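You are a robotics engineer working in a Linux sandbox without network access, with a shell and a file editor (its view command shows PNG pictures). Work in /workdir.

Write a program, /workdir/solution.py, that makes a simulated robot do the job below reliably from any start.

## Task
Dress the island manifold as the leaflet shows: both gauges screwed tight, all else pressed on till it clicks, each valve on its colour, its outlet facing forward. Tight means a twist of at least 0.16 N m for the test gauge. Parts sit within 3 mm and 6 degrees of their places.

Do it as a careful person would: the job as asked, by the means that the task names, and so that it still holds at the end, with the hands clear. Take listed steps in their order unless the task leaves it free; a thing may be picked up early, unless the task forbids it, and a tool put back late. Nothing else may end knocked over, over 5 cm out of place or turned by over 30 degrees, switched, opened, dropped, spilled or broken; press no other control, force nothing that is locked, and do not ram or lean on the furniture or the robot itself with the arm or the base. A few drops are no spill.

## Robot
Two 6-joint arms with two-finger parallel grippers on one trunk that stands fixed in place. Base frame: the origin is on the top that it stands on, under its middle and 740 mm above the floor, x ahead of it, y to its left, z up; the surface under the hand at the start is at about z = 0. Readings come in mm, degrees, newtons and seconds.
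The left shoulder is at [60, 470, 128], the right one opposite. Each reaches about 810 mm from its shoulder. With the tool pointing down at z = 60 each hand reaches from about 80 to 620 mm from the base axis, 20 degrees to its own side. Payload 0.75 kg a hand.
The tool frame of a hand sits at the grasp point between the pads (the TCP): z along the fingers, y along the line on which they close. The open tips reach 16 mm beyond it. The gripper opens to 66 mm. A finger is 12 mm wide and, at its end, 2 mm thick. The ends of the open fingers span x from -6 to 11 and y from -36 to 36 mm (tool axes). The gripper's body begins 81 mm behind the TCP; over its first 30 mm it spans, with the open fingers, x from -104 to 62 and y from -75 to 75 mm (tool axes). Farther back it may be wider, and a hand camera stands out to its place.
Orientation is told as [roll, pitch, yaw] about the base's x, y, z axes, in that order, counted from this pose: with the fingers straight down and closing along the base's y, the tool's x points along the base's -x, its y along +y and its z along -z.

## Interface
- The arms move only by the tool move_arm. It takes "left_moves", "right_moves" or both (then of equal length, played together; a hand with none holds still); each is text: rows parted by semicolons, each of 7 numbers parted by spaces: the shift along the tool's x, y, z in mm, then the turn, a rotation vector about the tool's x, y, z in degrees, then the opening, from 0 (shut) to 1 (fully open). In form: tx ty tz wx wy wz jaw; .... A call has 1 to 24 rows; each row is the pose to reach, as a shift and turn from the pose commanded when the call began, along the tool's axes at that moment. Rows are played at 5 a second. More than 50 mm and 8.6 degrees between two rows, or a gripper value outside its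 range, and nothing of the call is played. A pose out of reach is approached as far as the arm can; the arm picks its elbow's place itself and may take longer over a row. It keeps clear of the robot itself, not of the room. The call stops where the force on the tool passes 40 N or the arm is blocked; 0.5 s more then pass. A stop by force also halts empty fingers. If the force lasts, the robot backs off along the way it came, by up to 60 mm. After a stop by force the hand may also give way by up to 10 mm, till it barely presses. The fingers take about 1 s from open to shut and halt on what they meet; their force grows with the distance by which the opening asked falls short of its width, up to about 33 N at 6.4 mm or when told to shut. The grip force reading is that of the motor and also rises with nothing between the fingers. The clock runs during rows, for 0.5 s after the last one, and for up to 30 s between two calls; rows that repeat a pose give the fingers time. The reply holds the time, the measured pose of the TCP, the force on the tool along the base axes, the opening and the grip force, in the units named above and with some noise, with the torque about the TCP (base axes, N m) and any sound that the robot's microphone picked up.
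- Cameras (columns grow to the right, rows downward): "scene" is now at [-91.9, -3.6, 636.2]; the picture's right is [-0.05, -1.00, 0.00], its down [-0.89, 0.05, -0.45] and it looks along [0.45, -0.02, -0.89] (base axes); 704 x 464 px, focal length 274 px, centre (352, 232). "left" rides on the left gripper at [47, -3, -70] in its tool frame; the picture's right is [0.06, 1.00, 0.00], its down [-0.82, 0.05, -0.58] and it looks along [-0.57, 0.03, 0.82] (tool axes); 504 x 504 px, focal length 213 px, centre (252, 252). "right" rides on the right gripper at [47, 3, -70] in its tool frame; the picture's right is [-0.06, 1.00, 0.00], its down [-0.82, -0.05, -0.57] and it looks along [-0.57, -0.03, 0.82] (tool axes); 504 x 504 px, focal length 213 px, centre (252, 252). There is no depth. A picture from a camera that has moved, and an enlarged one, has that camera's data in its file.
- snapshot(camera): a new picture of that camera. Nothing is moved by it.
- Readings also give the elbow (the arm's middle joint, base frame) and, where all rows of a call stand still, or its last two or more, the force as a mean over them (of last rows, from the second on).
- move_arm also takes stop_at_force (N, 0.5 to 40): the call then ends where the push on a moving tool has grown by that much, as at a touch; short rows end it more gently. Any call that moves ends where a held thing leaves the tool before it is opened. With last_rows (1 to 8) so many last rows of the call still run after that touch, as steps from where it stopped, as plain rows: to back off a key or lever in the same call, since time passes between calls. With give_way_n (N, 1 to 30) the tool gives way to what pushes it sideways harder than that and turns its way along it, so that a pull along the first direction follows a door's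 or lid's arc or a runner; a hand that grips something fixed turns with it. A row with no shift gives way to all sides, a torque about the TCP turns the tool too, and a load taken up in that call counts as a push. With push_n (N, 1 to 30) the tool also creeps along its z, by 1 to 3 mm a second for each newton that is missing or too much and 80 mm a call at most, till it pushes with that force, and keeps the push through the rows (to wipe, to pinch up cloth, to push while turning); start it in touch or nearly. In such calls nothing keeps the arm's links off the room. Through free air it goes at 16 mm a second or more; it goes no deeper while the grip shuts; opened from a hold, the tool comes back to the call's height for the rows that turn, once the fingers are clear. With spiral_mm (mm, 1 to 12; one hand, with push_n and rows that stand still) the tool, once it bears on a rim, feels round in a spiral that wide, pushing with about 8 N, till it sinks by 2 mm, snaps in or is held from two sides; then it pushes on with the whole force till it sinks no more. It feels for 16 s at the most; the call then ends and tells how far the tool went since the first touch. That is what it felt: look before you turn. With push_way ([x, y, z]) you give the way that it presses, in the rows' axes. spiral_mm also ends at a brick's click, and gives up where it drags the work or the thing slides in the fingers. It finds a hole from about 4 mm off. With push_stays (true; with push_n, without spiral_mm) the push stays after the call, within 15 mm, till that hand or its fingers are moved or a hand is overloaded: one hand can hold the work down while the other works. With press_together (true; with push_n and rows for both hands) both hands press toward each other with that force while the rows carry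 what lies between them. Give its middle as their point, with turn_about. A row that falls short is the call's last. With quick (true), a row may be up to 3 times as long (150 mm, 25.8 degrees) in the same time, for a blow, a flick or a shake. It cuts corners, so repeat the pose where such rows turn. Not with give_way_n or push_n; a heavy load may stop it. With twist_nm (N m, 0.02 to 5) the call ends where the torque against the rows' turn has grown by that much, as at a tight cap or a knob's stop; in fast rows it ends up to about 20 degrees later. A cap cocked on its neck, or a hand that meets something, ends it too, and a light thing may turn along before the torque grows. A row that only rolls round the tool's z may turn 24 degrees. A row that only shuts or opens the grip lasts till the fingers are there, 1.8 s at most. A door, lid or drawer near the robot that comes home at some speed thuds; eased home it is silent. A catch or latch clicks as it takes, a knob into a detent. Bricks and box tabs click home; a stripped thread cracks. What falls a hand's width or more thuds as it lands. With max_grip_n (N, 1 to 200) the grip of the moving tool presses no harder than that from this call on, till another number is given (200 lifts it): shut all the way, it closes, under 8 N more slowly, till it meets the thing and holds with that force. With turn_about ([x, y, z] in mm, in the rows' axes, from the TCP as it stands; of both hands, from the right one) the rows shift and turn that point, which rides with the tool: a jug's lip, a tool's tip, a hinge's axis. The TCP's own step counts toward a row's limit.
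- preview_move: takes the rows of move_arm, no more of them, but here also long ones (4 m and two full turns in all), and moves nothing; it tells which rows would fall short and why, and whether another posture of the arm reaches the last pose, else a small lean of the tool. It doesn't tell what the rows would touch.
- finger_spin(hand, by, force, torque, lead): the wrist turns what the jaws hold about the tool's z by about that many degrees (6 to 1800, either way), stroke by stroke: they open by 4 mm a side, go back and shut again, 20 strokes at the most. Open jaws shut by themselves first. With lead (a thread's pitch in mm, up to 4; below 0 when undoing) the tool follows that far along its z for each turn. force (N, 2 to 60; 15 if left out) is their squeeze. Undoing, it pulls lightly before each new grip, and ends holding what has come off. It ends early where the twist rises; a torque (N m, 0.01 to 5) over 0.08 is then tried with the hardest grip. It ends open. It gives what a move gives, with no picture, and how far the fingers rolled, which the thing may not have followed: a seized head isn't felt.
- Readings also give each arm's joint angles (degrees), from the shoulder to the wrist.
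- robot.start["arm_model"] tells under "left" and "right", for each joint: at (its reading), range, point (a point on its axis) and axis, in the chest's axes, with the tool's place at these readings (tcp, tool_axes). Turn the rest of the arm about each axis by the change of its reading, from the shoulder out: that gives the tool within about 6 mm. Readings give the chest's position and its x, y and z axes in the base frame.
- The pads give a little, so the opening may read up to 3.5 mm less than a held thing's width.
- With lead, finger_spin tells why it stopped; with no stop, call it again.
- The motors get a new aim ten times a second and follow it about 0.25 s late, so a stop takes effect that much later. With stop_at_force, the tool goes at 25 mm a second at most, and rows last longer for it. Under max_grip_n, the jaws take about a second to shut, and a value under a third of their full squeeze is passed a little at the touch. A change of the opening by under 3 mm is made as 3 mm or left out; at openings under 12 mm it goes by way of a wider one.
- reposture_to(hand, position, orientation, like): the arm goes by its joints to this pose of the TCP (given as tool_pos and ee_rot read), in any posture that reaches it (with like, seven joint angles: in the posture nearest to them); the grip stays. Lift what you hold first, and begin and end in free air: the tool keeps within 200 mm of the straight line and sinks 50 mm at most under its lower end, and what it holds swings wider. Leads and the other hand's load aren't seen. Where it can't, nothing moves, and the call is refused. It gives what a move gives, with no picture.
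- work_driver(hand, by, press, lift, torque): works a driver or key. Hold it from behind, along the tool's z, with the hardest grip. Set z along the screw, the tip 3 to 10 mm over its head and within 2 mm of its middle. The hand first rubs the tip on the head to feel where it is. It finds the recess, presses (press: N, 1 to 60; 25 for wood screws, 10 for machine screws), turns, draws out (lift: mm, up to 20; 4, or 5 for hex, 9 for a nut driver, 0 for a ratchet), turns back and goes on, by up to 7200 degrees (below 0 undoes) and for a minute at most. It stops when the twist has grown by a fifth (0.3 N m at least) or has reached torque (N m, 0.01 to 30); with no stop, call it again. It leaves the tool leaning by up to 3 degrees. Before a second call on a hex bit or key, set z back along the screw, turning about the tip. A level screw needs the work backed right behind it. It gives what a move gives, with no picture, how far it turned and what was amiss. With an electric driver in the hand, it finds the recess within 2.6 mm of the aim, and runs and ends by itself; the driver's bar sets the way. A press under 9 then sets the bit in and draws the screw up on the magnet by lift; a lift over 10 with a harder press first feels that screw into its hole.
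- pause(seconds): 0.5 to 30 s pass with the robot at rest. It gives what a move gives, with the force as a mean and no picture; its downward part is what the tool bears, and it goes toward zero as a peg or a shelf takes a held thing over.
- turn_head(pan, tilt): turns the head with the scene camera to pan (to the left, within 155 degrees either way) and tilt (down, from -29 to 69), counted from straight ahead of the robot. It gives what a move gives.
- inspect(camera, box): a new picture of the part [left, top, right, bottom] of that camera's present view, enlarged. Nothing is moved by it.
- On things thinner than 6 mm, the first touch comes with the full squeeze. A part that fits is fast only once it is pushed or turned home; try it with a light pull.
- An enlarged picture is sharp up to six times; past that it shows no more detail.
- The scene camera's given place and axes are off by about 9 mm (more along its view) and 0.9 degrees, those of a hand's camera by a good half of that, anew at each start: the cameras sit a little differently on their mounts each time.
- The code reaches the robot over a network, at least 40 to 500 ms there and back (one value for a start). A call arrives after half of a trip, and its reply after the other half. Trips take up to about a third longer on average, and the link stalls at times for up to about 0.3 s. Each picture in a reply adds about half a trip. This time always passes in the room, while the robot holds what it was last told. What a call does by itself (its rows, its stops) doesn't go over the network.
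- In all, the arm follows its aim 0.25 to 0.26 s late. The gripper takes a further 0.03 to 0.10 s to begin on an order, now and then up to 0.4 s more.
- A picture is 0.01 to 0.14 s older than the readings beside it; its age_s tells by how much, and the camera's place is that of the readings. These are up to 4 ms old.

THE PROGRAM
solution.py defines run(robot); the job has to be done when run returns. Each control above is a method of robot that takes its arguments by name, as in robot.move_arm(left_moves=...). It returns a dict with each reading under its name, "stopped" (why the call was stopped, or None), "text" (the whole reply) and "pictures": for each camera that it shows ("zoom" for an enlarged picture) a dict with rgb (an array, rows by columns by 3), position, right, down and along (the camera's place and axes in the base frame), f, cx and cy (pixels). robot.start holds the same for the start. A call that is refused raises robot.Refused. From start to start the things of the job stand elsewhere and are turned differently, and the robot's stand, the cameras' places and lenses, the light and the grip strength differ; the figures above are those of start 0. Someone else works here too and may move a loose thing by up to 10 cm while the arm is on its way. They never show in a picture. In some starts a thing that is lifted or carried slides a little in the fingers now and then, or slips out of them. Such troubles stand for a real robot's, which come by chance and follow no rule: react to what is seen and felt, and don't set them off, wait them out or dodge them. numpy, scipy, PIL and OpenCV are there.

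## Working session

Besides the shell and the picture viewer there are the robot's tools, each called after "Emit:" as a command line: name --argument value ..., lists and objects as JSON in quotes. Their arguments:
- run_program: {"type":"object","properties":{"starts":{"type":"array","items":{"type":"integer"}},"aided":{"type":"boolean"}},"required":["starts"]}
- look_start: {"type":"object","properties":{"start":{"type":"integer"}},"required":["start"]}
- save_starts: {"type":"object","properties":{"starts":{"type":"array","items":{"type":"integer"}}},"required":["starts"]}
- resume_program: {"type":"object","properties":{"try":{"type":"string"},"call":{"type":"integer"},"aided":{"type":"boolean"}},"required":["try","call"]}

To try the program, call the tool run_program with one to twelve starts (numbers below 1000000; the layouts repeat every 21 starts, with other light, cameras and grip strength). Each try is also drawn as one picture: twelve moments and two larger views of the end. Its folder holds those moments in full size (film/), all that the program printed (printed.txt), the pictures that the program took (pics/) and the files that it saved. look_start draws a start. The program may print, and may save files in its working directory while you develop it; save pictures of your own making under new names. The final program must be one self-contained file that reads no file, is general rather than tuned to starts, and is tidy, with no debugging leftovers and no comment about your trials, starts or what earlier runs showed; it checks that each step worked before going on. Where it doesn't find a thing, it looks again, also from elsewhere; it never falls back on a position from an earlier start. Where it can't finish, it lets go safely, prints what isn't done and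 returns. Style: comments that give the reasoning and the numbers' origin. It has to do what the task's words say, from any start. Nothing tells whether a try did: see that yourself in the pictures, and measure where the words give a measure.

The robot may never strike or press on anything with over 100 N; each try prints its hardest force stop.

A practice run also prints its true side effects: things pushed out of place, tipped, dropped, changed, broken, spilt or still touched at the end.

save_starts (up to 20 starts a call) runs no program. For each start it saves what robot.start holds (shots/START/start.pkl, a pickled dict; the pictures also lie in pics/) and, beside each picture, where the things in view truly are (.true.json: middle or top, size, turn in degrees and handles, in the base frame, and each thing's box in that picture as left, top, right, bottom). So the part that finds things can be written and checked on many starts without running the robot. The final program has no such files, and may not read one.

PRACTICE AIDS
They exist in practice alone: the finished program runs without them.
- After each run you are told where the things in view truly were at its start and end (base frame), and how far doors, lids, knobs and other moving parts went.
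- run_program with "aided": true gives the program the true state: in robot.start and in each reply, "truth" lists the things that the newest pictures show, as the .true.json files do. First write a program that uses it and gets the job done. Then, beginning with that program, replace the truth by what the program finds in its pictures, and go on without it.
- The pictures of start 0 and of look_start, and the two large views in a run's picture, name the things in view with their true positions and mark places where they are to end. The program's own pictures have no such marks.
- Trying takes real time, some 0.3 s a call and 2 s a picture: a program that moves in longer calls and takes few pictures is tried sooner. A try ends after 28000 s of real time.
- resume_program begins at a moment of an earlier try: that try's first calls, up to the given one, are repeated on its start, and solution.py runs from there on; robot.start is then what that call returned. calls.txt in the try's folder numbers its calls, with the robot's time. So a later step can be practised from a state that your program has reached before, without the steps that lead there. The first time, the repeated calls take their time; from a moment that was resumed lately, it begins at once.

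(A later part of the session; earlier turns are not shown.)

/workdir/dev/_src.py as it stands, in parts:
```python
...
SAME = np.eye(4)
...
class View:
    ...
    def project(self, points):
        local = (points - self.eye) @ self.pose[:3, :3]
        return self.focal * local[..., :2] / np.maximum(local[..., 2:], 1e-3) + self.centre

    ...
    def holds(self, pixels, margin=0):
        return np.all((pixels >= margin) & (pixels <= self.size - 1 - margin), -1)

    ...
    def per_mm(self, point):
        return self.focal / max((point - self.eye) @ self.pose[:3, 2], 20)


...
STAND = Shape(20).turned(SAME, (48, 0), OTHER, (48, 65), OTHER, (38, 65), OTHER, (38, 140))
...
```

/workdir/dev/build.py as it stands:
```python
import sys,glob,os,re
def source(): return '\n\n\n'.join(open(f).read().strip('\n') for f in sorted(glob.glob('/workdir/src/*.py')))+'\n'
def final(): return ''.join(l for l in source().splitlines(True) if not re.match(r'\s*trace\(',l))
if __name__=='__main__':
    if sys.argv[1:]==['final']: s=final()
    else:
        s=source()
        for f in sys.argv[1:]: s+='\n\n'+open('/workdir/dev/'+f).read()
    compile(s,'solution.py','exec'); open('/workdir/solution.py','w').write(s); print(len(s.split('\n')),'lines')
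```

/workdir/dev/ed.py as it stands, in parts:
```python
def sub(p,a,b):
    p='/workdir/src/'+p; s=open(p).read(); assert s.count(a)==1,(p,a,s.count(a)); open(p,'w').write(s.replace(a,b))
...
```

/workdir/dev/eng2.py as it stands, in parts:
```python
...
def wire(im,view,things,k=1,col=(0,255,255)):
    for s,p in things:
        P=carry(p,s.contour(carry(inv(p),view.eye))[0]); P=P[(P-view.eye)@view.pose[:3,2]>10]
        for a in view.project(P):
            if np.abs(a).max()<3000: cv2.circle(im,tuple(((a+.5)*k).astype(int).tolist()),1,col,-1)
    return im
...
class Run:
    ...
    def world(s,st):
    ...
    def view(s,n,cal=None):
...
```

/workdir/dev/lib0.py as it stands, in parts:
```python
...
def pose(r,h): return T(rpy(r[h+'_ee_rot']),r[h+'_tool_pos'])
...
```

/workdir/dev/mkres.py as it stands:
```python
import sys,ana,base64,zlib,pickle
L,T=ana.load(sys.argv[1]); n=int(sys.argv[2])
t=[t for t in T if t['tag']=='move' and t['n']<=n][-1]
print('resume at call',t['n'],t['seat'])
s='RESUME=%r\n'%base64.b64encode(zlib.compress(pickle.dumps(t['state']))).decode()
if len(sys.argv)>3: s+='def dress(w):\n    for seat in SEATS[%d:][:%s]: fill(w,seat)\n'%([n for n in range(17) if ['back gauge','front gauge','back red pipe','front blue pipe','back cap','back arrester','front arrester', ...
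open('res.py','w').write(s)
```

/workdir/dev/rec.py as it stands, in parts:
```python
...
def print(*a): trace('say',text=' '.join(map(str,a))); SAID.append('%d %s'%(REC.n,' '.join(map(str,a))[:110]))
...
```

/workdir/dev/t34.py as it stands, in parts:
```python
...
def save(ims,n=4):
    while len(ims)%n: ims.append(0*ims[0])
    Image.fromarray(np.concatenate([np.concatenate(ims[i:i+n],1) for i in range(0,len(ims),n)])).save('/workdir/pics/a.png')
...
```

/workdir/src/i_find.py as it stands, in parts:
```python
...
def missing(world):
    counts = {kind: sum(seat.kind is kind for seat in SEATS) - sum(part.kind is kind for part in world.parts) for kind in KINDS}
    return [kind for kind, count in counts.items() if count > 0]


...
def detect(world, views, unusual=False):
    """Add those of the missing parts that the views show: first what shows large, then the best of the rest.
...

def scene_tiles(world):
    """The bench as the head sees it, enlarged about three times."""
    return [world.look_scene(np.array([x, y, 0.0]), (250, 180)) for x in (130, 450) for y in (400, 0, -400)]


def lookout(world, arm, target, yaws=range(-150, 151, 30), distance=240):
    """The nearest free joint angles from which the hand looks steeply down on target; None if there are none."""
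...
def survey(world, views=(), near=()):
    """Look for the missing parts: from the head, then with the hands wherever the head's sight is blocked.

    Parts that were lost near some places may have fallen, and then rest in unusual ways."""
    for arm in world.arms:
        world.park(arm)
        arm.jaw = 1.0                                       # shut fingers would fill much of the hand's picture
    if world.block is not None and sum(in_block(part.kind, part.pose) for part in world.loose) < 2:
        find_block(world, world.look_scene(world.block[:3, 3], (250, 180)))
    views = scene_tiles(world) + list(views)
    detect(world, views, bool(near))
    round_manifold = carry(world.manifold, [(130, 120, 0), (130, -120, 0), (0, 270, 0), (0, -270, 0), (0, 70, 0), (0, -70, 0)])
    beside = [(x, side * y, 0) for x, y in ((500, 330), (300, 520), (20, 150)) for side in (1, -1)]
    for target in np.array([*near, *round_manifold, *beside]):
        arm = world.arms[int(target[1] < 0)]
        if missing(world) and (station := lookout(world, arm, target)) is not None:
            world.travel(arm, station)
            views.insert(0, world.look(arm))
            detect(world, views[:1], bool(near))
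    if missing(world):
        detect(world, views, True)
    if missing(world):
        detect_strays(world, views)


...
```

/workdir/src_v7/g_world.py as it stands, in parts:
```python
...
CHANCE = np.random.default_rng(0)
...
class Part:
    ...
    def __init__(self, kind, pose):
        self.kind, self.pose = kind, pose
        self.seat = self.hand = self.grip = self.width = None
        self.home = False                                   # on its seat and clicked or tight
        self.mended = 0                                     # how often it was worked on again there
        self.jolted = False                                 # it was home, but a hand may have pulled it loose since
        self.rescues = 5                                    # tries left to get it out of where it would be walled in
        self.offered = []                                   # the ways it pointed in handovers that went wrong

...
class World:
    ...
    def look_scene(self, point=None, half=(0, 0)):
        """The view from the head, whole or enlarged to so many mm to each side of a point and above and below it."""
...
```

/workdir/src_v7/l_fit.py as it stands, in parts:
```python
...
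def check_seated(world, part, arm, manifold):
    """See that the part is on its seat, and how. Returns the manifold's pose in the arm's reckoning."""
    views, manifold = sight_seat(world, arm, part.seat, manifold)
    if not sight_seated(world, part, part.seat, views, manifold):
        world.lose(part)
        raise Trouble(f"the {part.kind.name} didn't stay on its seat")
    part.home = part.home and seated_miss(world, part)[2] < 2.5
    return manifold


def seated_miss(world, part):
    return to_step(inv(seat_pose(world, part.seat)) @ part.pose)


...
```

```bash
cd /workdir; cat src/e_body.py; cat src/f_arm.py
```

```text
# --------------------------------------------------------------------------------------------------
# The robot's body: kinematics, and the room that it takes up.
# --------------------------------------------------------------------------------------------------

# Six joints with a ball wrist. The link lengths are those of robot.start["arm_model"].
SHOULDERS = {"left": (60, 470, 128), "right": (60, -470, 128)}
UPPER_ARM, FOREARM, HAND = (60, 0, 300), 300, 200
FULL_GAP = 66
PAD = shift(3, 0, 7)        # where the pads hold best, in tool axes: the tips then clear the bench beside a lying valve
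# The range that plans may use: inside the joints' own, short of a straight elbow (11) and a straight wrist (0).
JOINT_LOW, JOINT_HIGH = np.array([-150, -70, 30, -110, 14, -168]), np.array([150, 66, 168, 110, 120, 168])


def arm_links(shoulder, joints):
    """The frames of upper arm, forearm and tool."""
    q = np.moveaxis(joints, -1, 0)
    upper = shoulder @ rot_z(q[0]) @ rot_y(q[1])
    fore = upper @ shift(*UPPER_ARM) @ rot_y(q[2] - 90)
    return upper, fore, fore @ shift(FOREARM) @ rot_x(q[3]) @ rot_y(q[4]) @ rot_x(q[5]) @ rot_y(90) @ shift(z=HAND)


def arm_joints(shoulder, tool):
    """The joint angles for a tool pose, elbow up and wrist bent down. Out of reach, the elbow comes out straight."""
    wrist = inv(shoulder) @ tool @ shift(z=-HAND) @ rot_y(-90)
    x, y, z = np.moveaxis(wrist[..., :3, 3], -1, 0)
    upper, crook, far = norm(UPPER_ARM), bearing(UPPER_ARM[2], UPPER_ARM[0]), norm(wrist[..., :3, 3], axis=-1)
    at_shoulder = np.degrees(np.arccos(np.clip((upper ** 2 + far ** 2 - FOREARM ** 2) / (2 * upper * far), -1, 1)))
    at_elbow = np.degrees(np.arccos(np.clip((upper ** 2 + FOREARM ** 2 - far ** 2) / (2 * upper * FOREARM), -1, 1)))
    swing, lean, bend = bearing(x, y), 90 - crook - at_shoulder - bearing(np.hypot(x, y), z), 180 + crook - at_elbow
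    rest = rot_y(90 - lean - bend) @ rot_z(-swing) @ wrist
    return np.stack([swing, lean, bend, bearing(-rest[..., 2, 0], rest[..., 1, 0]), angle_between(rest[..., :3, 0], X),
                     bearing(rest[..., 0, 2], rest[..., 0, 1])], -1)


def joint_room(joints):
    """How far the nearest joint is inside its range; below 0 outside of it."""
    room = np.minimum(joints - JOINT_LOW, JOINT_HIGH - joints)
    # Rolled inward, the second camera would meet the forearm 20 degrees before the wrist's stop.
    fold = JOINT_HIGH[4] - joints[..., 4] + 20 * np.minimum(np.cos(np.radians(joints[..., 5])), 0)
    return np.minimum(room.min(-1), fold)


def check_reach(joints):
    if joint_room(joints).min() < -5:
        raise Trouble("a pose is out of reach")


# The gripper in tool axes, measured from pictures. A finger: z, x from, x to, thickness.
FINGER = np.array([(-56, -28, 28, 26), (-12, -8, 17, 12), (16, -1, 7, 2)])
# Its boxes, each x, y and z from and to: rail, hand camera, motor, second camera, its arm, wrist.
GRIPPER_BOXES = [((-36, 38), (-76, 76), (-97, -74)), ((38, 62), (-12, 12), (-92, -68)),
                 ((-44, 14), (-30, 30), (-135, -97)), ((-112, -60), (-26, 26), (-135, -96)),
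                 ((-60, -40), (-15, 15), (-135, -115)), ((-30, 30), (-30, 30), (-235, -135))]


def finger_shape(side):
    shape = Shape(10)
    for (z0, *back), (z1, *front) in zip(FINGER, FINGER[1:]):
        low, high = (rectangle((x0, x1), sorted((0, side * thick))) for x0, x1, thick in (back, front))
        shape.prism(SAME, low, z0, z1, OTHER, high)
    return shape.box(SAME, (-26, 26), sorted((0, side * 33)), (-76, -56), OTHER).done()         # its slide


def boxes_shape(*boxes):
    shape = Shape(20)
    for box in boxes:
        shape.box(SAME, *box, OTHER)
    return shape.done()


FINGER_SHAPES = {side: finger_shape(side) for side in (-1, 1)}
LINK_BOXES = ([((-32, 32), (-50, 50), (0, 330)), ((0, 90), (-50, 50), (270, 330))],
              [((0, 330), (-45, 45), (-35, 35))], GRIPPER_BOXES)
LINK_SHAPES = [boxes_shape(*boxes) for boxes in LINK_BOXES]
# What stands still on the bench: each arm's plate, turret and motor box, and the camera's mast on its foot.
MAST = shift(z=60) @ rot_y(-15)
STAND_SOLIDS = [Solid(shift(z=-100), 0, 100, 2000), Solid(SAME, 0, 65, 47), Solid(SAME, 65, 140, 38), Solid(MAST, 0, 600, 20)] + [
    solid for x, y, _ in SHOULDERS.values() for solid in (
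        Solid(shift(x, y), 0, 22, 104), Solid(shift(x, y), 0, 175, 68), box_solid(shift(x, y), (-200, 0), (-55, 55), (0, 70)))]
# The robot refuses to bring a hand closer to its own turret than this, as measured by the readings at which it halts.
KEEP_OUT = [Solid(shift(x, y), 0, top, radius) for x, y, _ in SHOULDERS.values() for top, radius in ((90, 116), (165, 72))]
STAND = Shape(20).turned(SAME, (48, 0), OTHER, (48, 65), OTHER, (38, 65), OTHER, (38, 140))
STAND.turned(MAST, (18, 0), OTHER, (18, 480))
for x, y, _ in SHOULDERS.values():
    STAND.turned(shift(x, y), (104, 0), OTHER, (104, 22), OTHER, (68, 22), OTHER, (68, 175), OTHER, (0, 175))
STAND.done()


def box_balls(box, pitch):
    """Balls (x, y, z, radius) that fill a box out to its edges."""
    radius = min(high - low for low, high in box) / 2
    middles = grid(*[np.linspace(low + radius, high - radius, int(np.ceil((high - low - 2 * radius) / pitch)) + 1)
                     for low, high in box])
    return np.c_[middles, np.full(len(middles), 1.3 * radius)]


# The arm's links and the gripper's body keep 3 mm more distance than the fingers, whose place is known best.
SPARE = [0, 0, 0, 3]
FOREARM_BALLS = np.array([(x, 0, 0, 42) for x in range(0, 301, 60)]) + SPARE
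GRIPPER_BALLS = np.concatenate([box_balls(box, 30) for box in GRIPPER_BOXES]) + SPARE
FINGER_POINTS = np.array([(x, y, z, 0) for z in (16, 11, 5, -3, -12, -23, -34, -45, -56, -66)
                          for x in np.linspace(*(np.interp(z, FINGER[:, 0], FINGER[:, i]) for i in (1, 2)), 3)
                          for y in (0, np.interp(z, FINGER[:, 0], FINGER[:, 3]) + 7 * (z < -50))])


def gripper_balls(gap):
    """In tool axes, for one opening or for each of many."""
    finger = FINGER_POINTS + np.multiply.outer(gap, [(0, 0.5, 0, 0)])
    body = np.broadcast_to(GRIPPER_BALLS, np.shape(gap) + GRIPPER_BALLS.shape)
    return np.concatenate([finger, finger * (1, -1, 1, 1), body], -2)


def carry_balls(pose, balls):
    middles = carry(pose, balls[..., :3])
    return np.concatenate([middles, np.broadcast_to(balls[..., 3:], middles.shape[:-1] + (1,))], -1)


def finger_things(tool, gap):
    return [(shape, tool @ shift(y=side * gap / 2)) for side, shape in FINGER_SHAPES.items()]


def gripper_solids(tool, gap):
    """The gripper as an obstacle to the other hand; each finger is a stair of boxes."""
    solids = [box_solid(tool, *box) for box in GRIPPER_BOXES]
    for back, front in itertools.pairwise((-76, -40, -26, -12, 2, 16)):
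        x0, x1, thick = (np.interp(back, FINGER[:, 0], FINGER[:, i]) for i in (1, 2, 3))
        solids += [box_solid(tool, (x0, x1), side * (gap / 2 + np.array([0, thick])), (back, front)) for side in (-1, 1)]
    return solids
# --------------------------------------------------------------------------------------------------
# An arm. It is steered in true poses: its readings and commands are off by the joints' offsets, which
# are measured on the manifold, and its commands also have to make up for sag and friction.
# --------------------------------------------------------------------------------------------------

# All four are measured from the difference between commanded and read joint angles.
SAG_PER_M = np.array([0, 1.6, 1.8, 6, 2, 0])                # degrees per metre of the hand's lever
ELBOW_SAG_PER_M = 1.8                                       # the same, for the elbow's lever about the shoulder
FRICTION = np.array([0.1, 0.55, 0.47, 0.1, 0.25, 0.15])     # degrees by which a moving joint trails
STIFFNESS = np.array([5, 6.5, 6.5, 1.5, 1.35, 1])           # N m per degree
ROW_MM, ROW_DEGREES, ROWS = 45, 8, 24                       # just inside the limits of move_arm
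# Shares of a last approach, row by row. A joint that arrives fast ends anywhere within its friction; one that creeps in
# ends at the same edge of it each time.
CREEP = np.array([0, 0.5, 0.75, 0.87, 0.93, 0.97, 1, 1])


def levers(shoulder, joints, link, point):
    """The shift of a link's point for each joint's turn, in metres per radian."""
    nudged = joints[..., None, :] + 0.01 * np.r_[np.zeros((1, 6)), np.eye(6)]
    places = (arm_links(shoulder, nudged)[link] @ shift(*point))[..., :3, 3]
    return (places[..., 1:, :] - places[..., :1, :]) / np.radians(10)


def row_text(steps, jaw):
    return ";".join(" ".join(f"{value:.3f}" for value in (*step, jaw)) for step in steps)


class Arm:
    def __init__(self, robot, name):
        self.robot, self.name, self.shoulder = robot, name, shift(*SHOULDERS[name])
        self.side = np.sign(SHOULDERS[name][1])
        self.offsets, self.trim, self.way, self.jaw, self.clicks = np.zeros(6), np.zeros(6), np.ones(6), 1.0, 0
        self.note(robot.start)
        # Rows count from the robot's last command, so that is kept here too; age is how many calls ago it was last sure.
        self.command, self.age = self.read, np.inf
        self.mount = self.given_mount = inv(self.read) @ camera_pose(robot.start["pictures"][name])
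        self.sums = 0.01 * np.eye(6, 7)                     # for learn_camera; 0.01 is (0.2 mm of noise / 2 mm to expect) squared

    def note(self, reply):
        roll, pitch, yaw = reply[f"{self.name}_ee_rot"]
        self.read = shift(*reply[f"{self.name}_tool_pos"]) @ rot_z(yaw) @ rot_y(pitch) @ rot_x(roll) @ rot_y(180)
        self.gap, self.force, self.stopped = reply[f"{self.name}_finger_gap"], reply[f"{self.name}_force"], reply.get("stopped")
        self.clicks += any(line.startswith("heard") and "snap" in line for line in reply.get("text", "").splitlines())

    def joints_at(self, tool):
        return arm_joints(self.shoulder, tool)

    def tool_at(self, joints):
        return arm_links(self.shoulder, joints)[2]

    @property
    def joints(self):
        return self.joints_at(self.read) + self.offsets

    @property
    def tool(self):
        return self.tool_at(self.joints)

    def learn_camera(self, picture):
        """A camera's given place is off the tool's fresh reading by two fixed steps, in the tool's axes and in the base's."""
        terms = np.c_[self.read[:3, :3], np.eye(3)]
        self.sums += terms.T @ np.c_[terms, (camera_pose(picture) - self.read @ self.given_mount)[:3, 3]]

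    def read_joints(self, picture):
        """What the joints read when the picture was taken: an arm may have crept on since its last move."""
        in_tool, in_base = np.linalg.solve(self.sums[:, :6], self.sums[:, 6]).reshape(2, 3)
        return self.joints_at(shift(*-in_base) @ camera_pose(picture) @ inv(shift(*in_tool) @ self.given_mount))

    def aim(self, joints):
        """The joint angles to command so that the arm comes to the given ones."""
        sag = (SAG_PER_M * levers(self.shoulder, joints, 2, (0, 0, -100))[..., 2]
               + ELBOW_SAG_PER_M * levers(self.shoulder, joints, 0, UPPER_ARM)[..., 2])
        return joints - self.offsets + sag + self.trim

    def send(self, poses, **options):
        """Play commanded poses as rows. False if the robot stopped them."""
        for first in range(0, len(poses), ROWS):
            rows = poses[first:first + ROWS]
            moves = {f"{self.name}_moves": row_text(to_step(inv(self.command) @ rows), self.jaw)}
            reply = self.robot.move_arm(**moves, **options)
            self.note(reply)
            self.command, self.age = rows[-1], self.age + 1
            if self.stopped or "out of reach" in reply["text"]:
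                self.command, self.age = self.tool_at(self.aim(self.joints)), np.inf
                self.stopped = self.stopped or "out of reach"
                return False
        return True

    def insist(self, went):
        if not went:
            raise Trouble(f"the {self.name} arm was stopped: {self.stopped}")

    def sync(self):
        """The robot's command is known only roughly after a stop, and drifts over many calls: set it anew, in free air."""
        if self.age > 20:
            goal = self.tool_at(self.aim(self.joints))
            angles = Rotation.from_matrix((goal @ rot_y(180))[:3, :3]).as_euler("xyz", degrees=True)
            swing, lean, bend, twist, pitch, roll = self.joints_at(goal).tolist()
            like = [-self.side * swing, lean, 0, bend, -self.side * twist, pitch, -self.side * roll]
            with contextlib.suppress(self.robot.Refused):
                self.note(self.robot.reposture_to(hand=self.name, position=goal[:3, 3].tolist(), orientation=angles.tolist(),
                                                  like=like))
                self.command, self.age = goal, 0

    def rows_along(self, aims, step):
        """Rows that lead from the present command through the aims, straight in joint angles."""
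        corners = np.r_[[self.joints_at(self.command)], aims]
        fine = np.concatenate([corners[:1]] + [np.linspace(a, b, 13)[1:] for a, b in zip(corners, corners[1:])])
        poses = self.tool_at(fine)
        hops = to_step(inv(poses[:-1]) @ poses[1:])
        effort = np.r_[0, np.cumsum(np.maximum(norm(hops[:, :3], axis=1) / step, norm(hops[:, 3:], axis=1) / ROW_DEGREES) + 1e-6)]
        stops = np.linspace(0, effort[-1], int(effort[-1]) + 2)[1:]
        return self.tool_at(np.stack([np.interp(stops, effort, angles) for angles in fine.T], -1))

    def follow(self, path, step=ROW_MM, way=None):
        """Go through true joint angles. Each joint is aimed ahead by its friction, in its last direction or in way."""
        path = np.atleast_2d(path)
        check_reach(path)
        if way is None:
            way = np.clip(np.diff(np.r_[[self.joints], path], axis=0) / FRICTION, -1, 1)
        rows = self.rows_along(self.aim(path) + FRICTION * way, step)
        return self.send(np.r_[rows, rows[-1:]])

    def line(self, goal):
        """Joint angles along the straight line to a true pose."""
        step = to_step(inv(self.tool) @ goal)
        count = int(max(norm(step[:3]) / 20, norm(step[3:]) / 5)) + 1
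        return self.joints_at(self.tool @ from_step(np.arange(1, count + 1)[:, None] / count * step))

    def slide(self, goal, step=15):
        """Go straight toward a true pose, as far as the arm reaches that way."""
        path = self.line(goal)
        path = path[np.minimum.accumulate(joint_room(path)) > -5]
        if len(path):
            self.insist(self.follow(path, step))

    def creep_to(self, joints):
        """A joint sticks within its friction, so all are backed off and come in anew from the same side."""
        check_reach(joints)
        back, there = self.aim(joints) + np.array([-(FRICTION + 0.25), FRICTION]) * self.way
        self.insist(self.send(np.r_[self.rows_along([back], 20), self.tool_at(back + CREEP[:, None] * (there - back))]))

    def settle(self, goal, direction, tolerance, point=SAME):
        """Bring the tool's point to its place at goal, ready to go on in direction without a sideways lurch."""
        joints, behind = self.joints_at(np.array([goal, shift(*(-6 * direction)) @ goal]))
        self.way = np.where(np.abs(joints - behind) > 0.05, np.sign(joints - behind), self.way)
        if not self.trim.any():                             # the first miss is the largest: have it where it touches nothing
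            self.creep_to(behind)
            self.trim = np.clip(behind - self.joints, -2.5, 2.5)
        for count in range(4):
            if count:                                       # a part of each miss is chance, so only a part is made up for
                self.trim = np.clip(self.trim + 0.6 * (joints - self.joints), -2.5, 2.5)
            self.creep_to(joints)
            miss = ((self.tool - goal) @ point)[:3, 3]
            trace("settle", count=count, miss=miss, tolerance=tolerance, trim=self.trim, turn=to_step(inv(goal) @ self.tool)[3:])
            if norm(np.cross(miss, direction)) < tolerance and abs(miss @ direction) < 2:
                break

    def advance(self, goal, step, push=0.0):
        """Go on from a settled pose. To push down, each joint is aimed ahead by as much as that force bends it."""
        joints = self.joints_at(goal)
        check_reach(joints)
        bend = levers(self.shoulder, joints, 2, PAD[:3, 3]) @ (-push * Z) / STIFFNESS
        rows = self.rows_along([self.aim(joints) + FRICTION * self.way + bend], step)
        return self.send(np.r_[rows, rows[-1:]])

    def roll(self, angle, step, sink=0.0, **options):
        """Roll the wrist alone, and go along the tool's z by sink. Returns how far it rolled, and whether a twist stopped it."""
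        count = int(np.ceil(abs(angle) / step))
        shares, command, before = np.arange(1, count + 1) / count, self.command, self.joints[5]
        went = self.send(command @ shift(z=sink * shares) @ rot_z(angle * shares), **options)
        rolled = self.joints[5] - before
        if not went and "torque" in self.stopped:
            # A stop makes the measured pose the command, which would let the hand sag: give it back what held it up.
            self.command = self.read
            self.send(np.array([command @ shift(z=sink * rolled / angle) @ rot_z(rolled)] * 2))
            return rolled, True
        self.insist(went)
        return rolled, False

    def set_jaw(self, gap, **options):
        self.jaw = float(np.clip(gap / FULL_GAP, 0, 1))
        self.send(np.array([self.command] * 2), **options)
```

```bash
cd /workdir/dev; export OMP_NUM_THREADS=1 OPENBLAS_NUM_THREADS=1
sed -i 's/jolted/suspect/g' ../src/*.py
python3 - <<'E'
from ed import *
sub('g_world.py',"# it was home, but a hand may have pulled it loose since","# it was home, but a hand has knocked it or it looks too high")
sub('g_world.py',"self.suspect = False                                 #","self.suspect = False                                #")
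sub('l_fit.py',"    part.home = part.home and seated_miss(world, part)[2] < 2.5\n","    part.suspect |= part.home and seated_miss(world, part)[2] > 2.5\n")
sub('i_find.py','''def scene_tiles(world):
    """The bench as the head sees it, enlarged about three times."""
    return [world.look_scene(np.array([x, y, 0.0]), (250, 180)) for x in (130, 450) for y in (400, 0, -400)]''','''def scene_tiles(world, *rows):
    """Strips across the bench as the head sees them, enlarged about three times."""
    return [world.look_scene(np.array([x, y, 0.0]), (250, 180)) for x in rows for y in (400, 0, -400)]''')
sub('i_find.py',"views = scene_tiles(world) + list(views)","views = scene_tiles(world, 130, 450) + list(views)")
sub('i_find.py','''    for target in np.array([*near, *round_manifold, *beside]):
        arm = world.arms[int(target[1] < 0)]
        if missing(world) and (station := lookout(world, arm, target)) is not None:''','''    for target in np.array([*near, *round_manifold, *beside]):
        arm, aside = world.arms[int(target[1] < 0)], CHANCE.uniform(-25, 25, 3) * (1, 1, 0)     # no two searches see the same
        if missing(world) and (station := lookout(world, arm, target + aside)) is not None:''')
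sub('i_find.py','''    if missing(world):
        detect(world, views, True)
    if missing(world):
        detect_strays''','''    if missing(world):
        views += scene_tiles(world, 0)                      # a part that fell may have rolled in behind the mast
        detect(world, views, True)
    if missing(world):
        detect_strays''')
E
grep -n "suspect" ../src/*.py; grep -n scene_tiles *.py | head
python3 ana.py 040_start111 | sed -n 1,200p | cut -c1-170 | grep -n "" | sed -n 40,110p
```

```text
../src/g_world.py:39:        self.suspect = False                                # it was home, but a hand has knocked it or it looks too high
../src/g_world.py:76:                next((wheel for wheel in fitted if wheel.seat.on is part.seat), part).suspect = True
../src/l_fit.py:168:    part.suspect |= part.home and seated_miss(world, part)[2] > 2.5
../src/l_fit.py:233:    press(arm, shift(z=-seated_miss(world, part)[2]) @ tool, 6, np.inf, clicks=2 if part.suspect and part.seat.on else 1)
../src/l_fit.py:234:    part.home, part.suspect = part.home or arm.clicks > clicks, False
../src/l_fit.py:254:            part.home, part.suspect = screw(part, miss[2]), False
../src/m_job.py:16:    return part is not None and part.home and not part.suspect and abs(seated_miss(world, part)[5]) < ASKEW
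../src/m_job.py:108:        (turn_seated if seated.kind is GAUGE or (seated.home and not seated.suspect) else press_on_top)(world, seated)
_src.py:1609:def scene_tiles(world):
_src.py:1697:    views = scene_tiles(world) + list(views)
t48.py:6:        if t['camera']=='scene' and b is not None and 'scene_tiles' in R.L[t['n']-1]['stack']:
40:717 SAY front blue valve: the left arm was stopped: stopped in row 10 (left hand): the held thing left the tool; the commanded pose is now the measured one | calls 65 pic
41:782 SAY front blue valve: no blue valve is in sight | calls 75 pics 32
42:857 SAY front blue valve: no blue valve is in sight | calls 74 pics 32
43:931 SAY front blue valve: no blue valve is in sight | calls 1 pics 0
44:932 1827 take green valve [551, 258, 12] ('left', 65) | calls 10 pics 3 sim 21 cpu 2
45:942 1848 hand_over green valve [552, 258, 12] ('right', 47) | calls 23 pics 5 sim 48 cpu 2
46:965 1896 fit_part green valve [552, 258, 12]  | calls 36 pics 10 sim 60 cpu 9
47:1001 1956 take white valve [219, 358, 12] ('left', 49) | calls 11 pics 3 sim 21 cpu 1
48:1012 1977 hand_over white valve [218, 357, 12] ('right', 45) | calls 21 pics 5 sim 43 cpu 1
49:1033 2020 fit_part white valve [218, 357, 12]  | calls 116 pics 48 sim 232 cpu 42
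50:1149 SAY front blue valve: no blue valve is in sight | calls 85 pics 37
51:1234 SAY front blue valve: no blue valve is in sight | calls 75 pics 32
52:1309 SAY front blue valve: no blue valve is in sight | calls 86 pics 40
53:1395 SAY front blue valve: no blue valve is in sight | calls 84 pics 37
54:1479 SAY front blue valve: no blue valve is in sight | calls 75 pics 32
55:1554 SAY front blue valve: no blue valve is in sight | calls 6 pics 4
56:1560 3148 take red handwheel [255, -402, 10] ('right', 14) | calls 9 pics 3 sim 20 cpu 1
57:1569 3167 fit_part red handwheel [254, -401, 10]  | calls 32 pics 8 sim 51 cpu 7
58:1601 3218 take red handwheel [149, -319, 10] ('right', 14) | calls 11 pics 3 sim 21 cpu 1
59:1612 3239 fit_part red handwheel [148, -318, 10]  | calls 29 pics 8 sim 42 cpu 7
60:1641 3282 take blue handwheel [143, -106, 10] ('right', 11) | calls 11 pics 3 sim 20 cpu 1
61:1652 3302 fit_part blue handwheel [143, -106, 10]  | calls 29 pics 8 sim 45 cpu 8
62:1681 3346 take blue handwheel [199, -181, 10] ('right', 14) | calls 12 pics 3 sim 20 cpu 1
63:1693 3366 fit_part blue handwheel [198, -181, 10]  | calls 99 pics 46 sim 182 cpu 43
64:1792 SAY front blue valve: no blue valve is in sight | calls 74 pics 32
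65:1866 SAY front blue valve: no blue valve is in sight | calls 64 pics 27
66:1930 SAY front blue valve: no blue valve is in sight | calls 73 pics 37
67:2003 SAY front blue valve: no blue valve is in sight | calls 53 pics 22
68:2056 SAY front blue valve: no blue valve is in sight | calls 65 pics 27
69:2121 SAY front blue valve: no blue valve is in sight | calls 63 pics 32
70:2184 SAY front blue valve: no blue valve is in sight | calls 64 pics 27
71:2248 SAY front blue valve: no blue valve is in sight | calls 54 pics 22
72:2302 SAY front blue valve: no blue valve is in sight | calls 13 pics 11
73:2315 SAY Not done: back yellow valve, front blue valve, front blue handwheel on the blue valve | calls 0 pics 0
```

```bash
cd /workdir/dev; export OMP_NUM_THREADS=1 OPENBLAS_NUM_THREADS=1
python3 mkres.py 040_start111 719 1; tail -2 res.py | cut -c1-200; python3 build.py rec.py res.py; python3 lint.py 130; sed -n 712,722p ../runs/040_start111/calls.txt | cut -c1-150
```

```text
resume at call 718 front blue valve
def dress(w):
    for seat in SEATS[9:][:1]: fill(w,seat)
2717 lines
undefined []
Counter({110: 129, 120: 118, 130: 9})
712 1345.3 s move_arm
713 1345.4 s snapshot
714 1347.5 s move_arm
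715 1349.2 s move_arm
716 1349.6 s snapshot
717 1353.9 s move_arm
718 1355.6 s pause
719 1355.8 s snapshot
720 1357.4 s reposture_to
721 1360.5 s move_arm
722 1360.7 s inspect
```

Emit:
resume_program --try "040_start111" --call 718

```text
start 111: the program ran to its end; ended at 1476 s after 55 calls; force stops 4, the hardest at 42 N; side effects: none; picture: runs/041_start111/film.png
truly, at the start (base frame, mm): red banded valve middle [194.0, 249.0, 12.0], turned 63.0 degrees; red handwheel middle [147.0, -316.0, 10.0], turned -160.0 degrees; yellow banded valve middle [220.0, 119.0, 32.0], turned 47.0 degrees; red handwheel middle [255.0, -398.0, 10.0], turned 9.0 degrees; blue banded valve middle [436.0, 122.0, 12.0], turned 116.0 degrees; blue handwheel middle [196.0, -178.0, 10.0], turned -27.0 degrees; green banded valve middle [535.0, 263.0, 12.0], turned -172.0 degrees; blue handwheel middle [183.0, -404.0, 10.0], turned 77.0 degrees; white banded valve middle [200.0, 359.0, 12.0], turned 169.0 degrees; blue handwheel middle [139.0, -104.0, 10.0], turned -135.0 degrees; test gauge middle [438.0, -45.0, 25.0], turned 162.0 degrees; water hammer arrester middle [298.0, 250.0, 13.0], turned -30.0 degrees; red supply pipe middle [422.0, 355.0, 61.0], turned -69.0 degrees; test gauge middle [471.0, -284.0, 25.0], turned -164.0 degrees; water hammer arrester middle [296.0, -267.0, 13.0], turned 52.0 degrees; blue supply pipe middle [442.0, 303.0, 61.0], turned -69.0 degrees
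truly, at the end (base frame, mm): red banded valve middle [354.0, -26.0, 99.0], turned -90.0 degrees; red handwheel middle [147.0, -316.0, 10.0], turned -160.0 degrees; yellow banded valve middle [355.0, -85.0, 98.0], turned -92.0 degrees; red handwheel middle [255.0, -398.0, 10.0], turned 9.0 degrees; blue banded valve middle [-39.0, 50.0, 19.0], turned -38.0 degrees; blue handwheel middle [196.0, -178.0, 10.0], turned -27.0 degrees; green banded valve middle [535.0, 263.0, 12.0], turned -172.0 degrees; blue handwheel middle [183.0, -404.0, 10.0], turned 77.0 degrees; white banded valve middle [200.0, 359.0, 12.0], turned 169.0 degrees; blue handwheel middle [139.0, -104.0, 10.0], turned -135.0 degrees; test gauge middle [278.0, 100.0, 91.0], turned -168.0 degrees; water hammer arrester middle [278.0, 35.0, 113.0], turned -179.0 degrees; red supply pipe middle [362.0, 160.0, 121.0], turned -107.0 degrees; test gauge middle [362.0, 100.0, 91.0], turned 91.0 degrees; water hammer arrester middle [362.0, 35.0, 113.0], turned 94.0 degrees; blue supply pipe middle [278.0, 160.0, 121.0], turned -31.0 degrees
49 front blue valve: no hand can take the blue valve
50 front blue valve: no hand can take the blue valve
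51 front blue valve: no hand can take the blue valve
52 front blue valve: no hand can take the blue valve
53 front blue valve: no hand can take the blue valve
55 Not done: back yellow valve, front blue valve, front green valve, front white valve, back red handwheel on the
calls 55 pics 21 sim 1476 cpu 27 real 88
```

```bash
cd /workdir/dev; export OMP_NUM_THREADS=1 OPENBLAS_NUM_THREADS=1
python3 ana.py 041_start111 | cut -c1-170 | head -20; ls ../runs/041_start111/pics | grep png | tr '\n' ' '; cat eng2.py; cat ../src/b_solid.py; cat ../src/c_things.py
```

```text
47 SAY front blue valve: no hand can take the blue valve | calls 1 pics 0
48 SAY front blue valve: no hand can take the blue valve | calls 1 pics 0
49 SAY front blue valve: no hand can take the blue valve | calls 1 pics 0
50 SAY front blue valve: no hand can take the blue valve | calls 1 pics 0
51 SAY front blue valve: no hand can take the blue valve | calls 1 pics 0
52 SAY front blue valve: no hand can take the blue valve | calls 1 pics 0
53 SAY front blue valve: no hand can take the blue valve | calls 2 pics 0
55 SAY Not done: back yellow valve, front blue valve, front green valve, front white valve, back red handwheel on the red valve, back red handwheel on the ye | calls 0 pi
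774_scene.png 775_left.png 778_zoom.png 779_zoom.png 780_zoom.png 781_zoom.png 782_zoom.png 783_zoom.png 784_zoom.png 786_left.png 790_left.png 793_right.png 796_left.png 799_right.png 802_left.png 805_right.png 808_left.png 812_right.png 815_left.png 818_right.png 821_left.png import sys,time,pickle,glob,json,os
sys.path.insert(0,'/workdir/dev')
import build
exec(compile(build.source(),'/workdir/dev/_src.py','exec')); open('/workdir/dev/_src.py','w').write(build.source())
from tools import *
np.set_printoptions(suppress=True,precision=2,linewidth=170)
class Shot:
    def __init__(s,k): s.start=pickle.load(open(f'/workdir/shots/{k}/start.pkl','rb'))
    def snapshot(s,camera): return s.start
    def inspect(s,camera,box): return {'pictures':{'zoom':s.start['pictures']['scene']}}
def show(view,k=1):
    im=np.clip(view.colour*150,0,255).astype(np.uint8)
    return cv2.resize(im,None,fx=k,fy=k,interpolation=cv2.INTER_CUBIC)
def overlay(view,things,others=[],k=2,reach=3,im=None):
    im=show(view,k) if im is None else im
    P,n,m=expected_edges(things,view,others)
    if len(P):
        u=view.project(P); o=find_edges(view,u,n,m,reach)
        for a,b in zip(u,o): cv2.circle(im,tuple(((a+.5)*k*16-8).astype(int).tolist()),14,(0,255,0) if abs(b)<1.3 else ((255,0,255) if np.isfinite(b) else (0,255,255)),-1,cv2.LINE_AA,4)
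    return im
def wire(im,view,things,k=1,col=(0,255,255)):
    for s,p in things:
        P=carry(p,s.contour(carry(inv(p),view.eye))[0]); P=P[(P-view.eye)@view.pose[:3,2]>10]
        for a in view.project(P):
            if np.abs(a).max()<3000: cv2.circle(im,tuple(((a+.5)*k).astype(int).tolist()),1,col,-1)
    return im
KN={k.name:k for k in KINDS}
def kind_of(n):
    n=n.replace(' banded','').replace('test ','').replace('water hammer ','').replace(' supply','').replace('brass stop end','cap')
    return KN.get(n)
class Run:
    def __init__(s,d):
        s.d=d=d if '/' in d else glob.glob(f'/workdir/runs/{d}')[0]
        s.L=load(d); s.T=pickle.load(open(d+'/trace.pkl','rb')); s.start=pickle.load(open(d+'/start.pkl','rb'))
        s.views=[t for t in s.T if t['tag']=='view']; s.byn={t['n']:t for t in s.views}
    def world(s,st):
        w=World.__new__(World); w.robot=None; w.arms=[]
        for n,d in st['arms'].items():
            a=Arm.__new__(Arm); a.__dict__.update(d); w.arms.append(a)
            if 'sums' not in d: a.sums=np.eye(6,7); a.sums[3:,6]=-a.bias[:3,3]
        w.__dict__.update(st['world']); w.parts=[]
        A={a.name:a for a in w.arms}
        w.phantoms=[(KN[k],p) for k,p in getattr(w,'phantoms',[])]; w.lost=list(getattr(w,'lost',[]))
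        for d in st['parts']:
            p=Part(None,None); p.__dict__.update(d); p.kind=KN[d['kind']]; p.seat=None if d['seat'] is None else SEATS[d['seat']]
            p.hand=A.get(d['hand']); w.parts.append(p)
        w.failed=[(A[a],t) for a,t in getattr(w,'failed',[])]
        return w
    def pic(s,n):
        p=dict(list(s.L[n-1]['pics'].values())[0]); p['rgb']=np.array(Image.open(p['file']).convert('RGB')); return p
    def view(s,n,cal=None):
        t=s.byn[n]; w=s.world(t['state']); p=s.pic(n); cam=t['camera']
        if cal is not None:
            for a,b in zip(w.arms,cal.arms): a.offsets,a.mount=b.offsets,b.mount
            w.scene_fix,w.manifold,w.leaflet=cal.scene_fix,cal.manifold,cal.leaflet
        class R:
            def snapshot(self,camera): return {'pictures':{camera:p}}
        w.robot=R()
        v=w.look_scene() if cam=='scene' else w.look(w.arms[cam=='right']); v.w=w; v.n=n; v.cam=cam; v.rgb=p['rgb']; return v
    def truth(s):
        th={}
        for e in [s.start]+s.L:
            for t in e.get('truth') or []: th[(t['name'],tuple(t['centre']))]=t
        return list(th.values())
def truth_poses(t):
    k=kind_of(t['name']); x,y,z=t['centre']
    if 'valve' in k.name: return [shift(x,y)@rot_z(t['yaw'])@r@shift(-7.4,0,1) for r in k.rests[:2]]
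    if k is ARRESTER: return [shift(x,y)@rot_z(t['yaw'])@k.rests[0]]
    return [shift(x,y)@k.rests[0]]
def trace(*a,**k): pass
# --------------------------------------------------------------------------------------------------
# Room: obstacles are plain solids, and what moves among them is a set of balls.
# --------------------------------------------------------------------------------------------------


class Solid:
    """An obstacle: a box from z = low to high whose upright edges are rounded; with no width, a cylinder."""

    def __init__(self, pose, low, high, radius=0.0, half_x=0.0, half_y=0.0):
        self.pose, self.radius = pose @ shift(z=(low + high) / 2), radius
        self.half = np.array([half_x, half_y, (high - low) / 2])
        self.bounds = np.abs(self.pose[:3, :3]) @ (self.half + (radius, radius, 0))

    def moved(self, pose):
        return Solid(pose @ self.pose, -self.half[2], self.half[2], self.radius, *self.half[:2])

    def balls(self):
        """Small balls that line a cylinder's skin."""
        around, along = grid(range(0, 360, 45), np.linspace(-1, 1, int(self.half[2] / 10) + 2)).T
        skin = self.pose @ rot_z(around) @ shift(self.radius - 1, 0, along * (self.half[2] - 1))
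        return np.c_[skin[:, :3, 3], np.full(len(skin), 1.5)]

    def distance(self, points):
        x, y, z = np.moveaxis(np.abs((points - self.pose[:3, 3]) @ self.pose[:3, :3]) - self.half, -1, 0)
        side = np.hypot(np.maximum(x, 0), np.maximum(y, 0)) + np.minimum(np.maximum(x, y), 0) - self.radius
        return np.hypot(np.maximum(side, 0), np.maximum(z, 0)) + np.minimum(np.maximum(side, z), 0)


def box_solid(pose, x, y, z):
    return Solid(pose @ shift(np.mean(x), np.mean(y)), *z, 0, np.ptp(x) / 2, np.ptp(y) / 2)


def clearance(balls, solids, enough=30.0):
    """For each set of balls (sets by balls by 4), its least distance from the solids, up to enough."""
    least = np.full(len(balls), enough)
    low, high = (balls[..., :3] - balls[..., 3:]).min(1) - enough, (balls[..., :3] + balls[..., 3:]).max(1) + enough
    for solid in solids:
        middle = solid.pose[:3, 3]
        near = np.all((low < middle + solid.bounds) & (high > middle - solid.bounds), 1)
        if near.any():
            least[near] = np.minimum(least[near], (solid.distance(balls[near, :, :3]) - balls[near, :, 3]).min(1))
    return least
# --------------------------------------------------------------------------------------------------
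# The things of the job. All sizes are measured from close pictures.
# A part's frame: the origin is in its mouth, z runs along its axis, x along a valve's outlet.
# The manifold's frame: the origin is under the board's middle, x points away from the outlets' side.
# --------------------------------------------------------------------------------------------------

FRONT, BACK, TUBE_Z, BOARD_TOP = -42, 42, 45.7, 18
ELBOW_Y, NIPPLE_Y, STUB_Y = 150, 90, (25, -35, -95, -155)
ELBOW_TOP, NIPPLE_TOP, STUB_TOP = 89.6, 78.8, 87.4


def manifold_shape():
    shape = Shape(3).box(SAME, (-89, 89), (-200, 200), (0, BOARD_TOP), BOARD)
    for label in ((124.8, 174.9), (-115.1, 15)):
        shape.box(SAME, (-86.7, -69.5), label, (BOARD_TOP, BOARD_TOP + 0.2), WHITE)
    for x, ring, sleeves in ((FRONT, BLUE, (None, BLUE, GREEN, WHITE)), (BACK, RED, (None, RED, YELLOW, None))):
        tube = shift(x, 0, TUBE_Z) @ rot_x(-90)
        shape.turned(tube, (0, -182.4), COPPER, (15.2, -182.4), COPPER, (15.2, -173.3), COPPER, (13.9, -173.3), COPPER,
                     (13.9, 134), BRASS, (16.2, 134), BRASS, (16.2, 175.3), BRASS, (0, 175.3))
        for y in (119.5, -125.2):                                   # clamps on their rails
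            shape.box(shift(x, y), (-24, 24), (-8, 8), (BOARD_TOP, BOARD_TOP + 10), OTHER)
            shape.turned(tube, (13.9, y - 6.5), STEEL, (15.2, y - 6.5), STEEL, (15.2, y + 6.5), STEEL, (13.9, y + 6.5))
        shape.turned(shift(x, ELBOW_Y), (16, TUBE_Z), BRASS, (16, 61.7), BRASS, (17.1, 62.7), BRASS, (17.1, 86.7), BRASS,
                     (15, 86.7), ring, (15, ELBOW_TOP), ring, (11.3, ELBOW_TOP), ring, (0, 77.6))
        shape.hexagon(shift(x, NIPPLE_Y), 21.7, 55.7, 65.5, BRASS)
        shape.turned(shift(x, NIPPLE_Y), (7.8, 65.5), BRASS, (7.8, 77.3), BRASS, (4, NIPPLE_TOP), OTHER, (0, NIPPLE_TOP))
        for y, colour in zip(STUB_Y, sleeves):
            shape.turned(shift(x, y), (10.5, TUBE_Z), colour or COPPER, (10.5, 63.8), COPPER, (11.5, 63.8), COPPER, (11.5, 65.3),
                         COPPER, (7.6, 65.3), COPPER, (7.6, 86.6), COPPER, (6.8, STUB_TOP), COPPER, (6.05, STUB_TOP), BLACK,
                         (0, STUB_TOP))
            if colour:
                shape.turned(tube, (14.7, y - 16.4), colour, (14.7, y + 16.4))
                shape.box(shift(x, y, TUBE_Z), (-15, -14.8), (-17, 17), (-5.5, 5.5), WHITE)
    return shape.done()


MANIFOLD = manifold_shape()
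MANIFOLD_SOLIDS = [box_solid(SAME, (-89, 89), (-200, 200), (0, BOARD_TOP))] + [
    solid for x in (FRONT, BACK) for solid in (
        Solid(shift(x, 0, TUBE_Z) @ rot_x(-90), -183, 176, 16.2), Solid(shift(x, ELBOW_Y), TUBE_Z, ELBOW_TOP, 17.1),
        Solid(shift(x, NIPPLE_Y), TUBE_Z, NIPPLE_TOP, 11), *(Solid(shift(x, y), TUBE_Z, STUB_TOP, 9) for y in STUB_Y))]

# The leaflet leans on a stand; its frame is under the middle of the sheet's foot.
LEAFLET_SHEET = shift(z=3) @ rot_y(30)
LEAFLET = Shape(6).box(LEAFLET_SHEET, (0, 2), (-210, 210), (0, 302), WHITE).done()
LEAFLET_SOLIDS = [box_solid(LEAFLET_SHEET, (-3, 110), (-213, 213), (-3, 305))]

# The pipes stand in a wooden block; its frame is midway between them, y along their line.
PIPE_PITCH, PIPE_FOOT, BLOCK_TOP = 56, 6, 35
BLOCK = Shape(3).box(SAME, (-20, 20), (-50, 50), (0, BLOCK_TOP), BOARD)
for y in (-PIPE_PITCH / 2, PIPE_PITCH / 2):
    BLOCK.turned(shift(0, y, BLOCK_TOP + 0.1), (11.6, 0), BLACK, (0, 0))
BLOCK.done()
BLOCK_SOLID = box_solid(SAME, (-21, 21), (-51, 51), (0, BLOCK_TOP + 1))


def push_fitting(collar, radius):
    """The profile that valves, arresters and the cap begin with: a socket and its release collar."""
    return (0, 12), collar, (8.2, 1), collar, (radius, 0), collar, (radius, 4.4), BRASS, (13.5, 4.4)


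OUTLET = shift(z=35.8) @ rot_y(90)


def valve_shape(colour):
    return (Shape(1.2).turned(SAME, *push_fitting(colour, 12.6), BRASS, (13.5, 7.1), colour, (13.9, 7.1), colour, (13.9, 19.1),
                              BRASS, (13.5, 19.1), BRASS, (13.5, 20.2), BRASS, (11.2, 26), BRASS, (10, 26), BRASS, (10, 45.6))
            .hexagon(SAME, 20, 45.6, 51.8, BRASS)
            .turned(SAME, (3.8, 51.8), STEEL, (3.8, 62.5), STEEL, (2.8, 63.7), STEEL, (0, 63.7))
            .turned(OUTLET, (6.2, 7), BRASS, (6.2, 18.1)).hexagon(OUTLET, 15.5, 18.1, 26.8, STEEL).done())


def turned_shape(spacing, *profile):
    return Shape(spacing).turned(SAME, *profile).done()


def lying(height, middle, tilt, roll=0):
    """The pose of a part that lies on its side along x, with the point middle of its axis at that height."""
    return shift(z=height) @ rot_y(tilt) @ rot_z(roll) @ shift(z=-middle)


class Kind:
    """A kind of part.

    marks: the materials by which it is spotted. body: (from, to, radius) of cylinders that enclose it.
    rests: the ways it can rest on the bench, the usual ones (so many as usual) first.
    holds: heights on its axis where the pads may take it, best first; the first so many as fits serve to fit it."""

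    def __init__(self, name, shape, marks, body, rests, usual, holds, fits, outlet=()):
        self.name, self.shape, self.marks, self.body = name, shape, marks, body
        self.rests, self.usual, self.holds, self.fits, self.outlet = rests, usual, holds, fits, outlet
        self.length, self.radius = body[-1][1], max(radius for _, _, radius in body)
        self.middle = shift(z=self.length / 2)
        self.solids = [Solid(SAME, *piece) for piece in body] + [Solid(OUTLET, *piece) for piece in outlet]
        self.balls = np.concatenate([solid.balls() for solid in self.solids])

    def radius_between(self, low, high):
        return max([radius for start, end, radius in self.body if start < high and end > low], default=0)


def valve(name, colour):
    # On its side it leans on its outlet, to the left or to the right.
    rests = [lying(12.4, 33, 93, 83), lying(12.4, 33, 93, -83), SAME, lying(12.4, 33, 93, 180)]
    return Kind(f"{name} valve", valve_shape(colour), (colour, BRASS) if colour == YELLOW else (colour,),
                [(0, 21, 13.9), (21, 52, 11), (52, 63.7, 3.8)], rests, 3, (13, 17, 45), 3, [(0, 18, 6.2), (18, 26.8, 8.9)])


def handwheel(name, colour):
    shape = turned_shape(1.2, (0, 6), OTHER, (3.5, 0), colour, (8, 0), colour, (8, 7.5), colour, (16.9, 7.5), colour,
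                         (16.9, 16.2), colour, (14.8, 18.7), colour, (5.45, 18.7), STEEL, (5.45, 19), STEEL, (0, 19))
    return Kind(f"{name} handwheel", shape, (colour,), [(0, 7.5, 8), (7.5, 19, 16.9)],
                [SAME, shift(z=19) @ rot_x(180), lying(12, 10, 40), lying(16.9, 12, 90)], 1, (12, 6.5), 1)


def pipe(name, colour):
    shape = turned_shape(2, (0, 0), BLACK, (8, 0), colour, (11.1, 0), colour, (11.1, 109.2), colour, (10.3, 110), colour,
                         (8, 110), BLACK, (0, 110))
    return Kind(f"{name} pipe", shape, (colour,), [(0, 110, 11.1)], [shift(z=PIPE_FOOT), lying(11.1, 55, 90)], 1, (75, 45), 1)


GAUGE = Kind("gauge", turned_shape(
    1.8, (0, 8), OTHER, (7, 0.8), BRASS, (14.5, 0.8), BRASS, (14.5, 17), BRASS, (5.5, 22), BRASS, (5.5, 27.4), BLACK,
    (24.9, 27.4), BLACK, (24.9, 43.3), STEEL, (25.5, 43.3), STEEL, (25.5, 47), STEEL, (23.2, 49.4), STEEL, (22.8, 48.8), WHITE,
    (2.2, 48.8), BLACK, (0, 48.8)),
    (WHITE, BRASS), [(0, 27, 14.5), (27, 50, 25.5)],
    [SAME, lying(25.5, 25, 90), lying(22.3, 25, 68), shift(z=50) @ rot_x(180)], 1, (36, 12), 1)
ARRESTER = Kind("arrester", turned_shape(
    1.5, *push_fitting(WHITE, 13), BRASS, (13.5, 20.5), BRASS, (11.4, 27.5), BRASS, (12.2, 27.5), BRASS, (12.2, 32.3), BRASS,
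    (11.4, 32.3), COPPER, (11.4, 48.3), WHITE, (11.4, 66.8), BLUE, (11.4, 71.5), WHITE, (11.4, 74.9), COPPER,
    (11.4, 86.1), COPPER, (8.6, 92), COPPER, (0, 93)),
    (WHITE, COPPER), [(0, 21, 13.5), (21, 93, 11.4)], [lying(12.5, 46.5, 92), SAME], 2, (63, 38, 12), 2)
CAP = Kind("cap", turned_shape(
    1.2, (0, 12), WHITE, (8.2, 1), WHITE, (13.1, 0.6), WHITE, (13.15, 4), BRASS, (13.3, 19.5), BRASS, (11, 27), BRASS,
    (10.5, 29.7), BRASS, (0, 29.7)),
    (BRASS,), [(0, 21, 13.5), (21, 30, 11.2)], [SAME, lying(13.5, 15, 90), shift(z=30) @ rot_x(180)], 1, (14, 19), 2)
BLUE_PIPE, RED_PIPE = pipe("blue", BLUE), pipe("red", RED)
BLUE_WHEEL, RED_WHEEL = handwheel("blue", BLUE), handwheel("red", RED)


class Seat:
    """A place on the manifold. pose: the part's when it is home; depth: how far it travels from the rim to there."""

    def __init__(self, kind, x, y, home, rim, on=None):
        self.kind, self.pose, self.depth, self.on = kind, shift(x, y, home) @ rot_z(180), rim - home, on
        self.name = f"{'front' if x == FRONT else 'back'} {kind.name}" + (f" on the {on.kind.name}" if on else "")


VALVE_SEATS = [Seat(valve(name, colour), x, STUB_Y[stub], 66, STUB_TOP) for name, colour, x, stub in (
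    ("red", RED, BACK, 1), ("yellow", YELLOW, BACK, 2),
    ("blue", BLUE, FRONT, 1), ("green", GREEN, FRONT, 2), ("white", WHITE, FRONT, 3))]
# The leaflet's steps in their order. Within a step the back row goes first, so that no hand has to reach over a new part.
STEPS = [[Seat(GAUGE, BACK, NIPPLE_Y, 66, NIPPLE_TOP), Seat(GAUGE, FRONT, NIPPLE_Y, 66, NIPPLE_TOP)],
         [Seat(RED_PIPE, BACK, ELBOW_Y, 66, ELBOW_TOP), Seat(BLUE_PIPE, FRONT, ELBOW_Y, 66, ELBOW_TOP)],
         [Seat(CAP, BACK, STUB_Y[3], 66, STUB_TOP), *(Seat(ARRESTER, x, STUB_Y[0], 66, STUB_TOP) for x in (BACK, FRONT))],
         VALVE_SEATS,
         [Seat(RED_WHEEL if seat.pose[0, 3] == BACK else BLUE_WHEEL, *seat.pose[:2, 3], 118.5, 129.7, seat)
          for seat in VALVE_SEATS]]
SEATS = [seat for step in STEPS for seat in step]
KINDS = list(dict.fromkeys(seat.kind for seat in SEATS))
```

```bash
cd /workdir/dev; export OMP_NUM_THREADS=1 OPENBLAS_NUM_THREADS=1
cat > t120.py <<'E'
from eng2 import *
R=Run('041_start111')
mv=[t for t in R.T if t['tag']=='move']
w=R.world(mv[-1]['state'])
p=[p for p in w.parts if p.kind.name=='blue valve'][0]
print(p.pose,p.place)
vs=[t for t in R.views]
ims=[]
for t in vs[::-1]:
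    v=R.view(t['n'])
    u=v.project(p.place)
    if v.holds(u,10) and (p.place-v.eye)@v.pose[:3,2]>0:
        k=4
        im=cv2.resize(v.rgb,None,fx=k,fy=k,interpolation=cv2.INTER_CUBIC)
        wire(im,v,[(p.kind.shape,p.pose),(STAND,SAME)],k)
        r=int(110*v.per_mm(p.place)*k); c=(u*k).astype(int)
        im=cv2.copyMakeBorder(im,r,r,r,r,0)[c[1]:c[1]+2*r,c[0]:c[0]+2*r]
        ims.append(cv2.resize(im,(500,500))); print(t['n'],t['camera'])
ims=(ims+[np.zeros((500,500,3),np.uint8)]*6)[:6]
Image.fromarray(np.vstack([np.hstack(ims[:3]),np.hstack(ims[3:])])).save('/tmp/a.png')
E
python3 t120.py
```

```text
[[  0.78  -0.13   0.61 -52.87]
 [ -0.61   0.03   0.79  28.55]
 [ -0.12  -0.99  -0.05  14.13]
 [  0.     0.     0.     1.  ]] [-33.53  53.79  12.46]
47 left
29 left
13 left
2 left
1 scene
```

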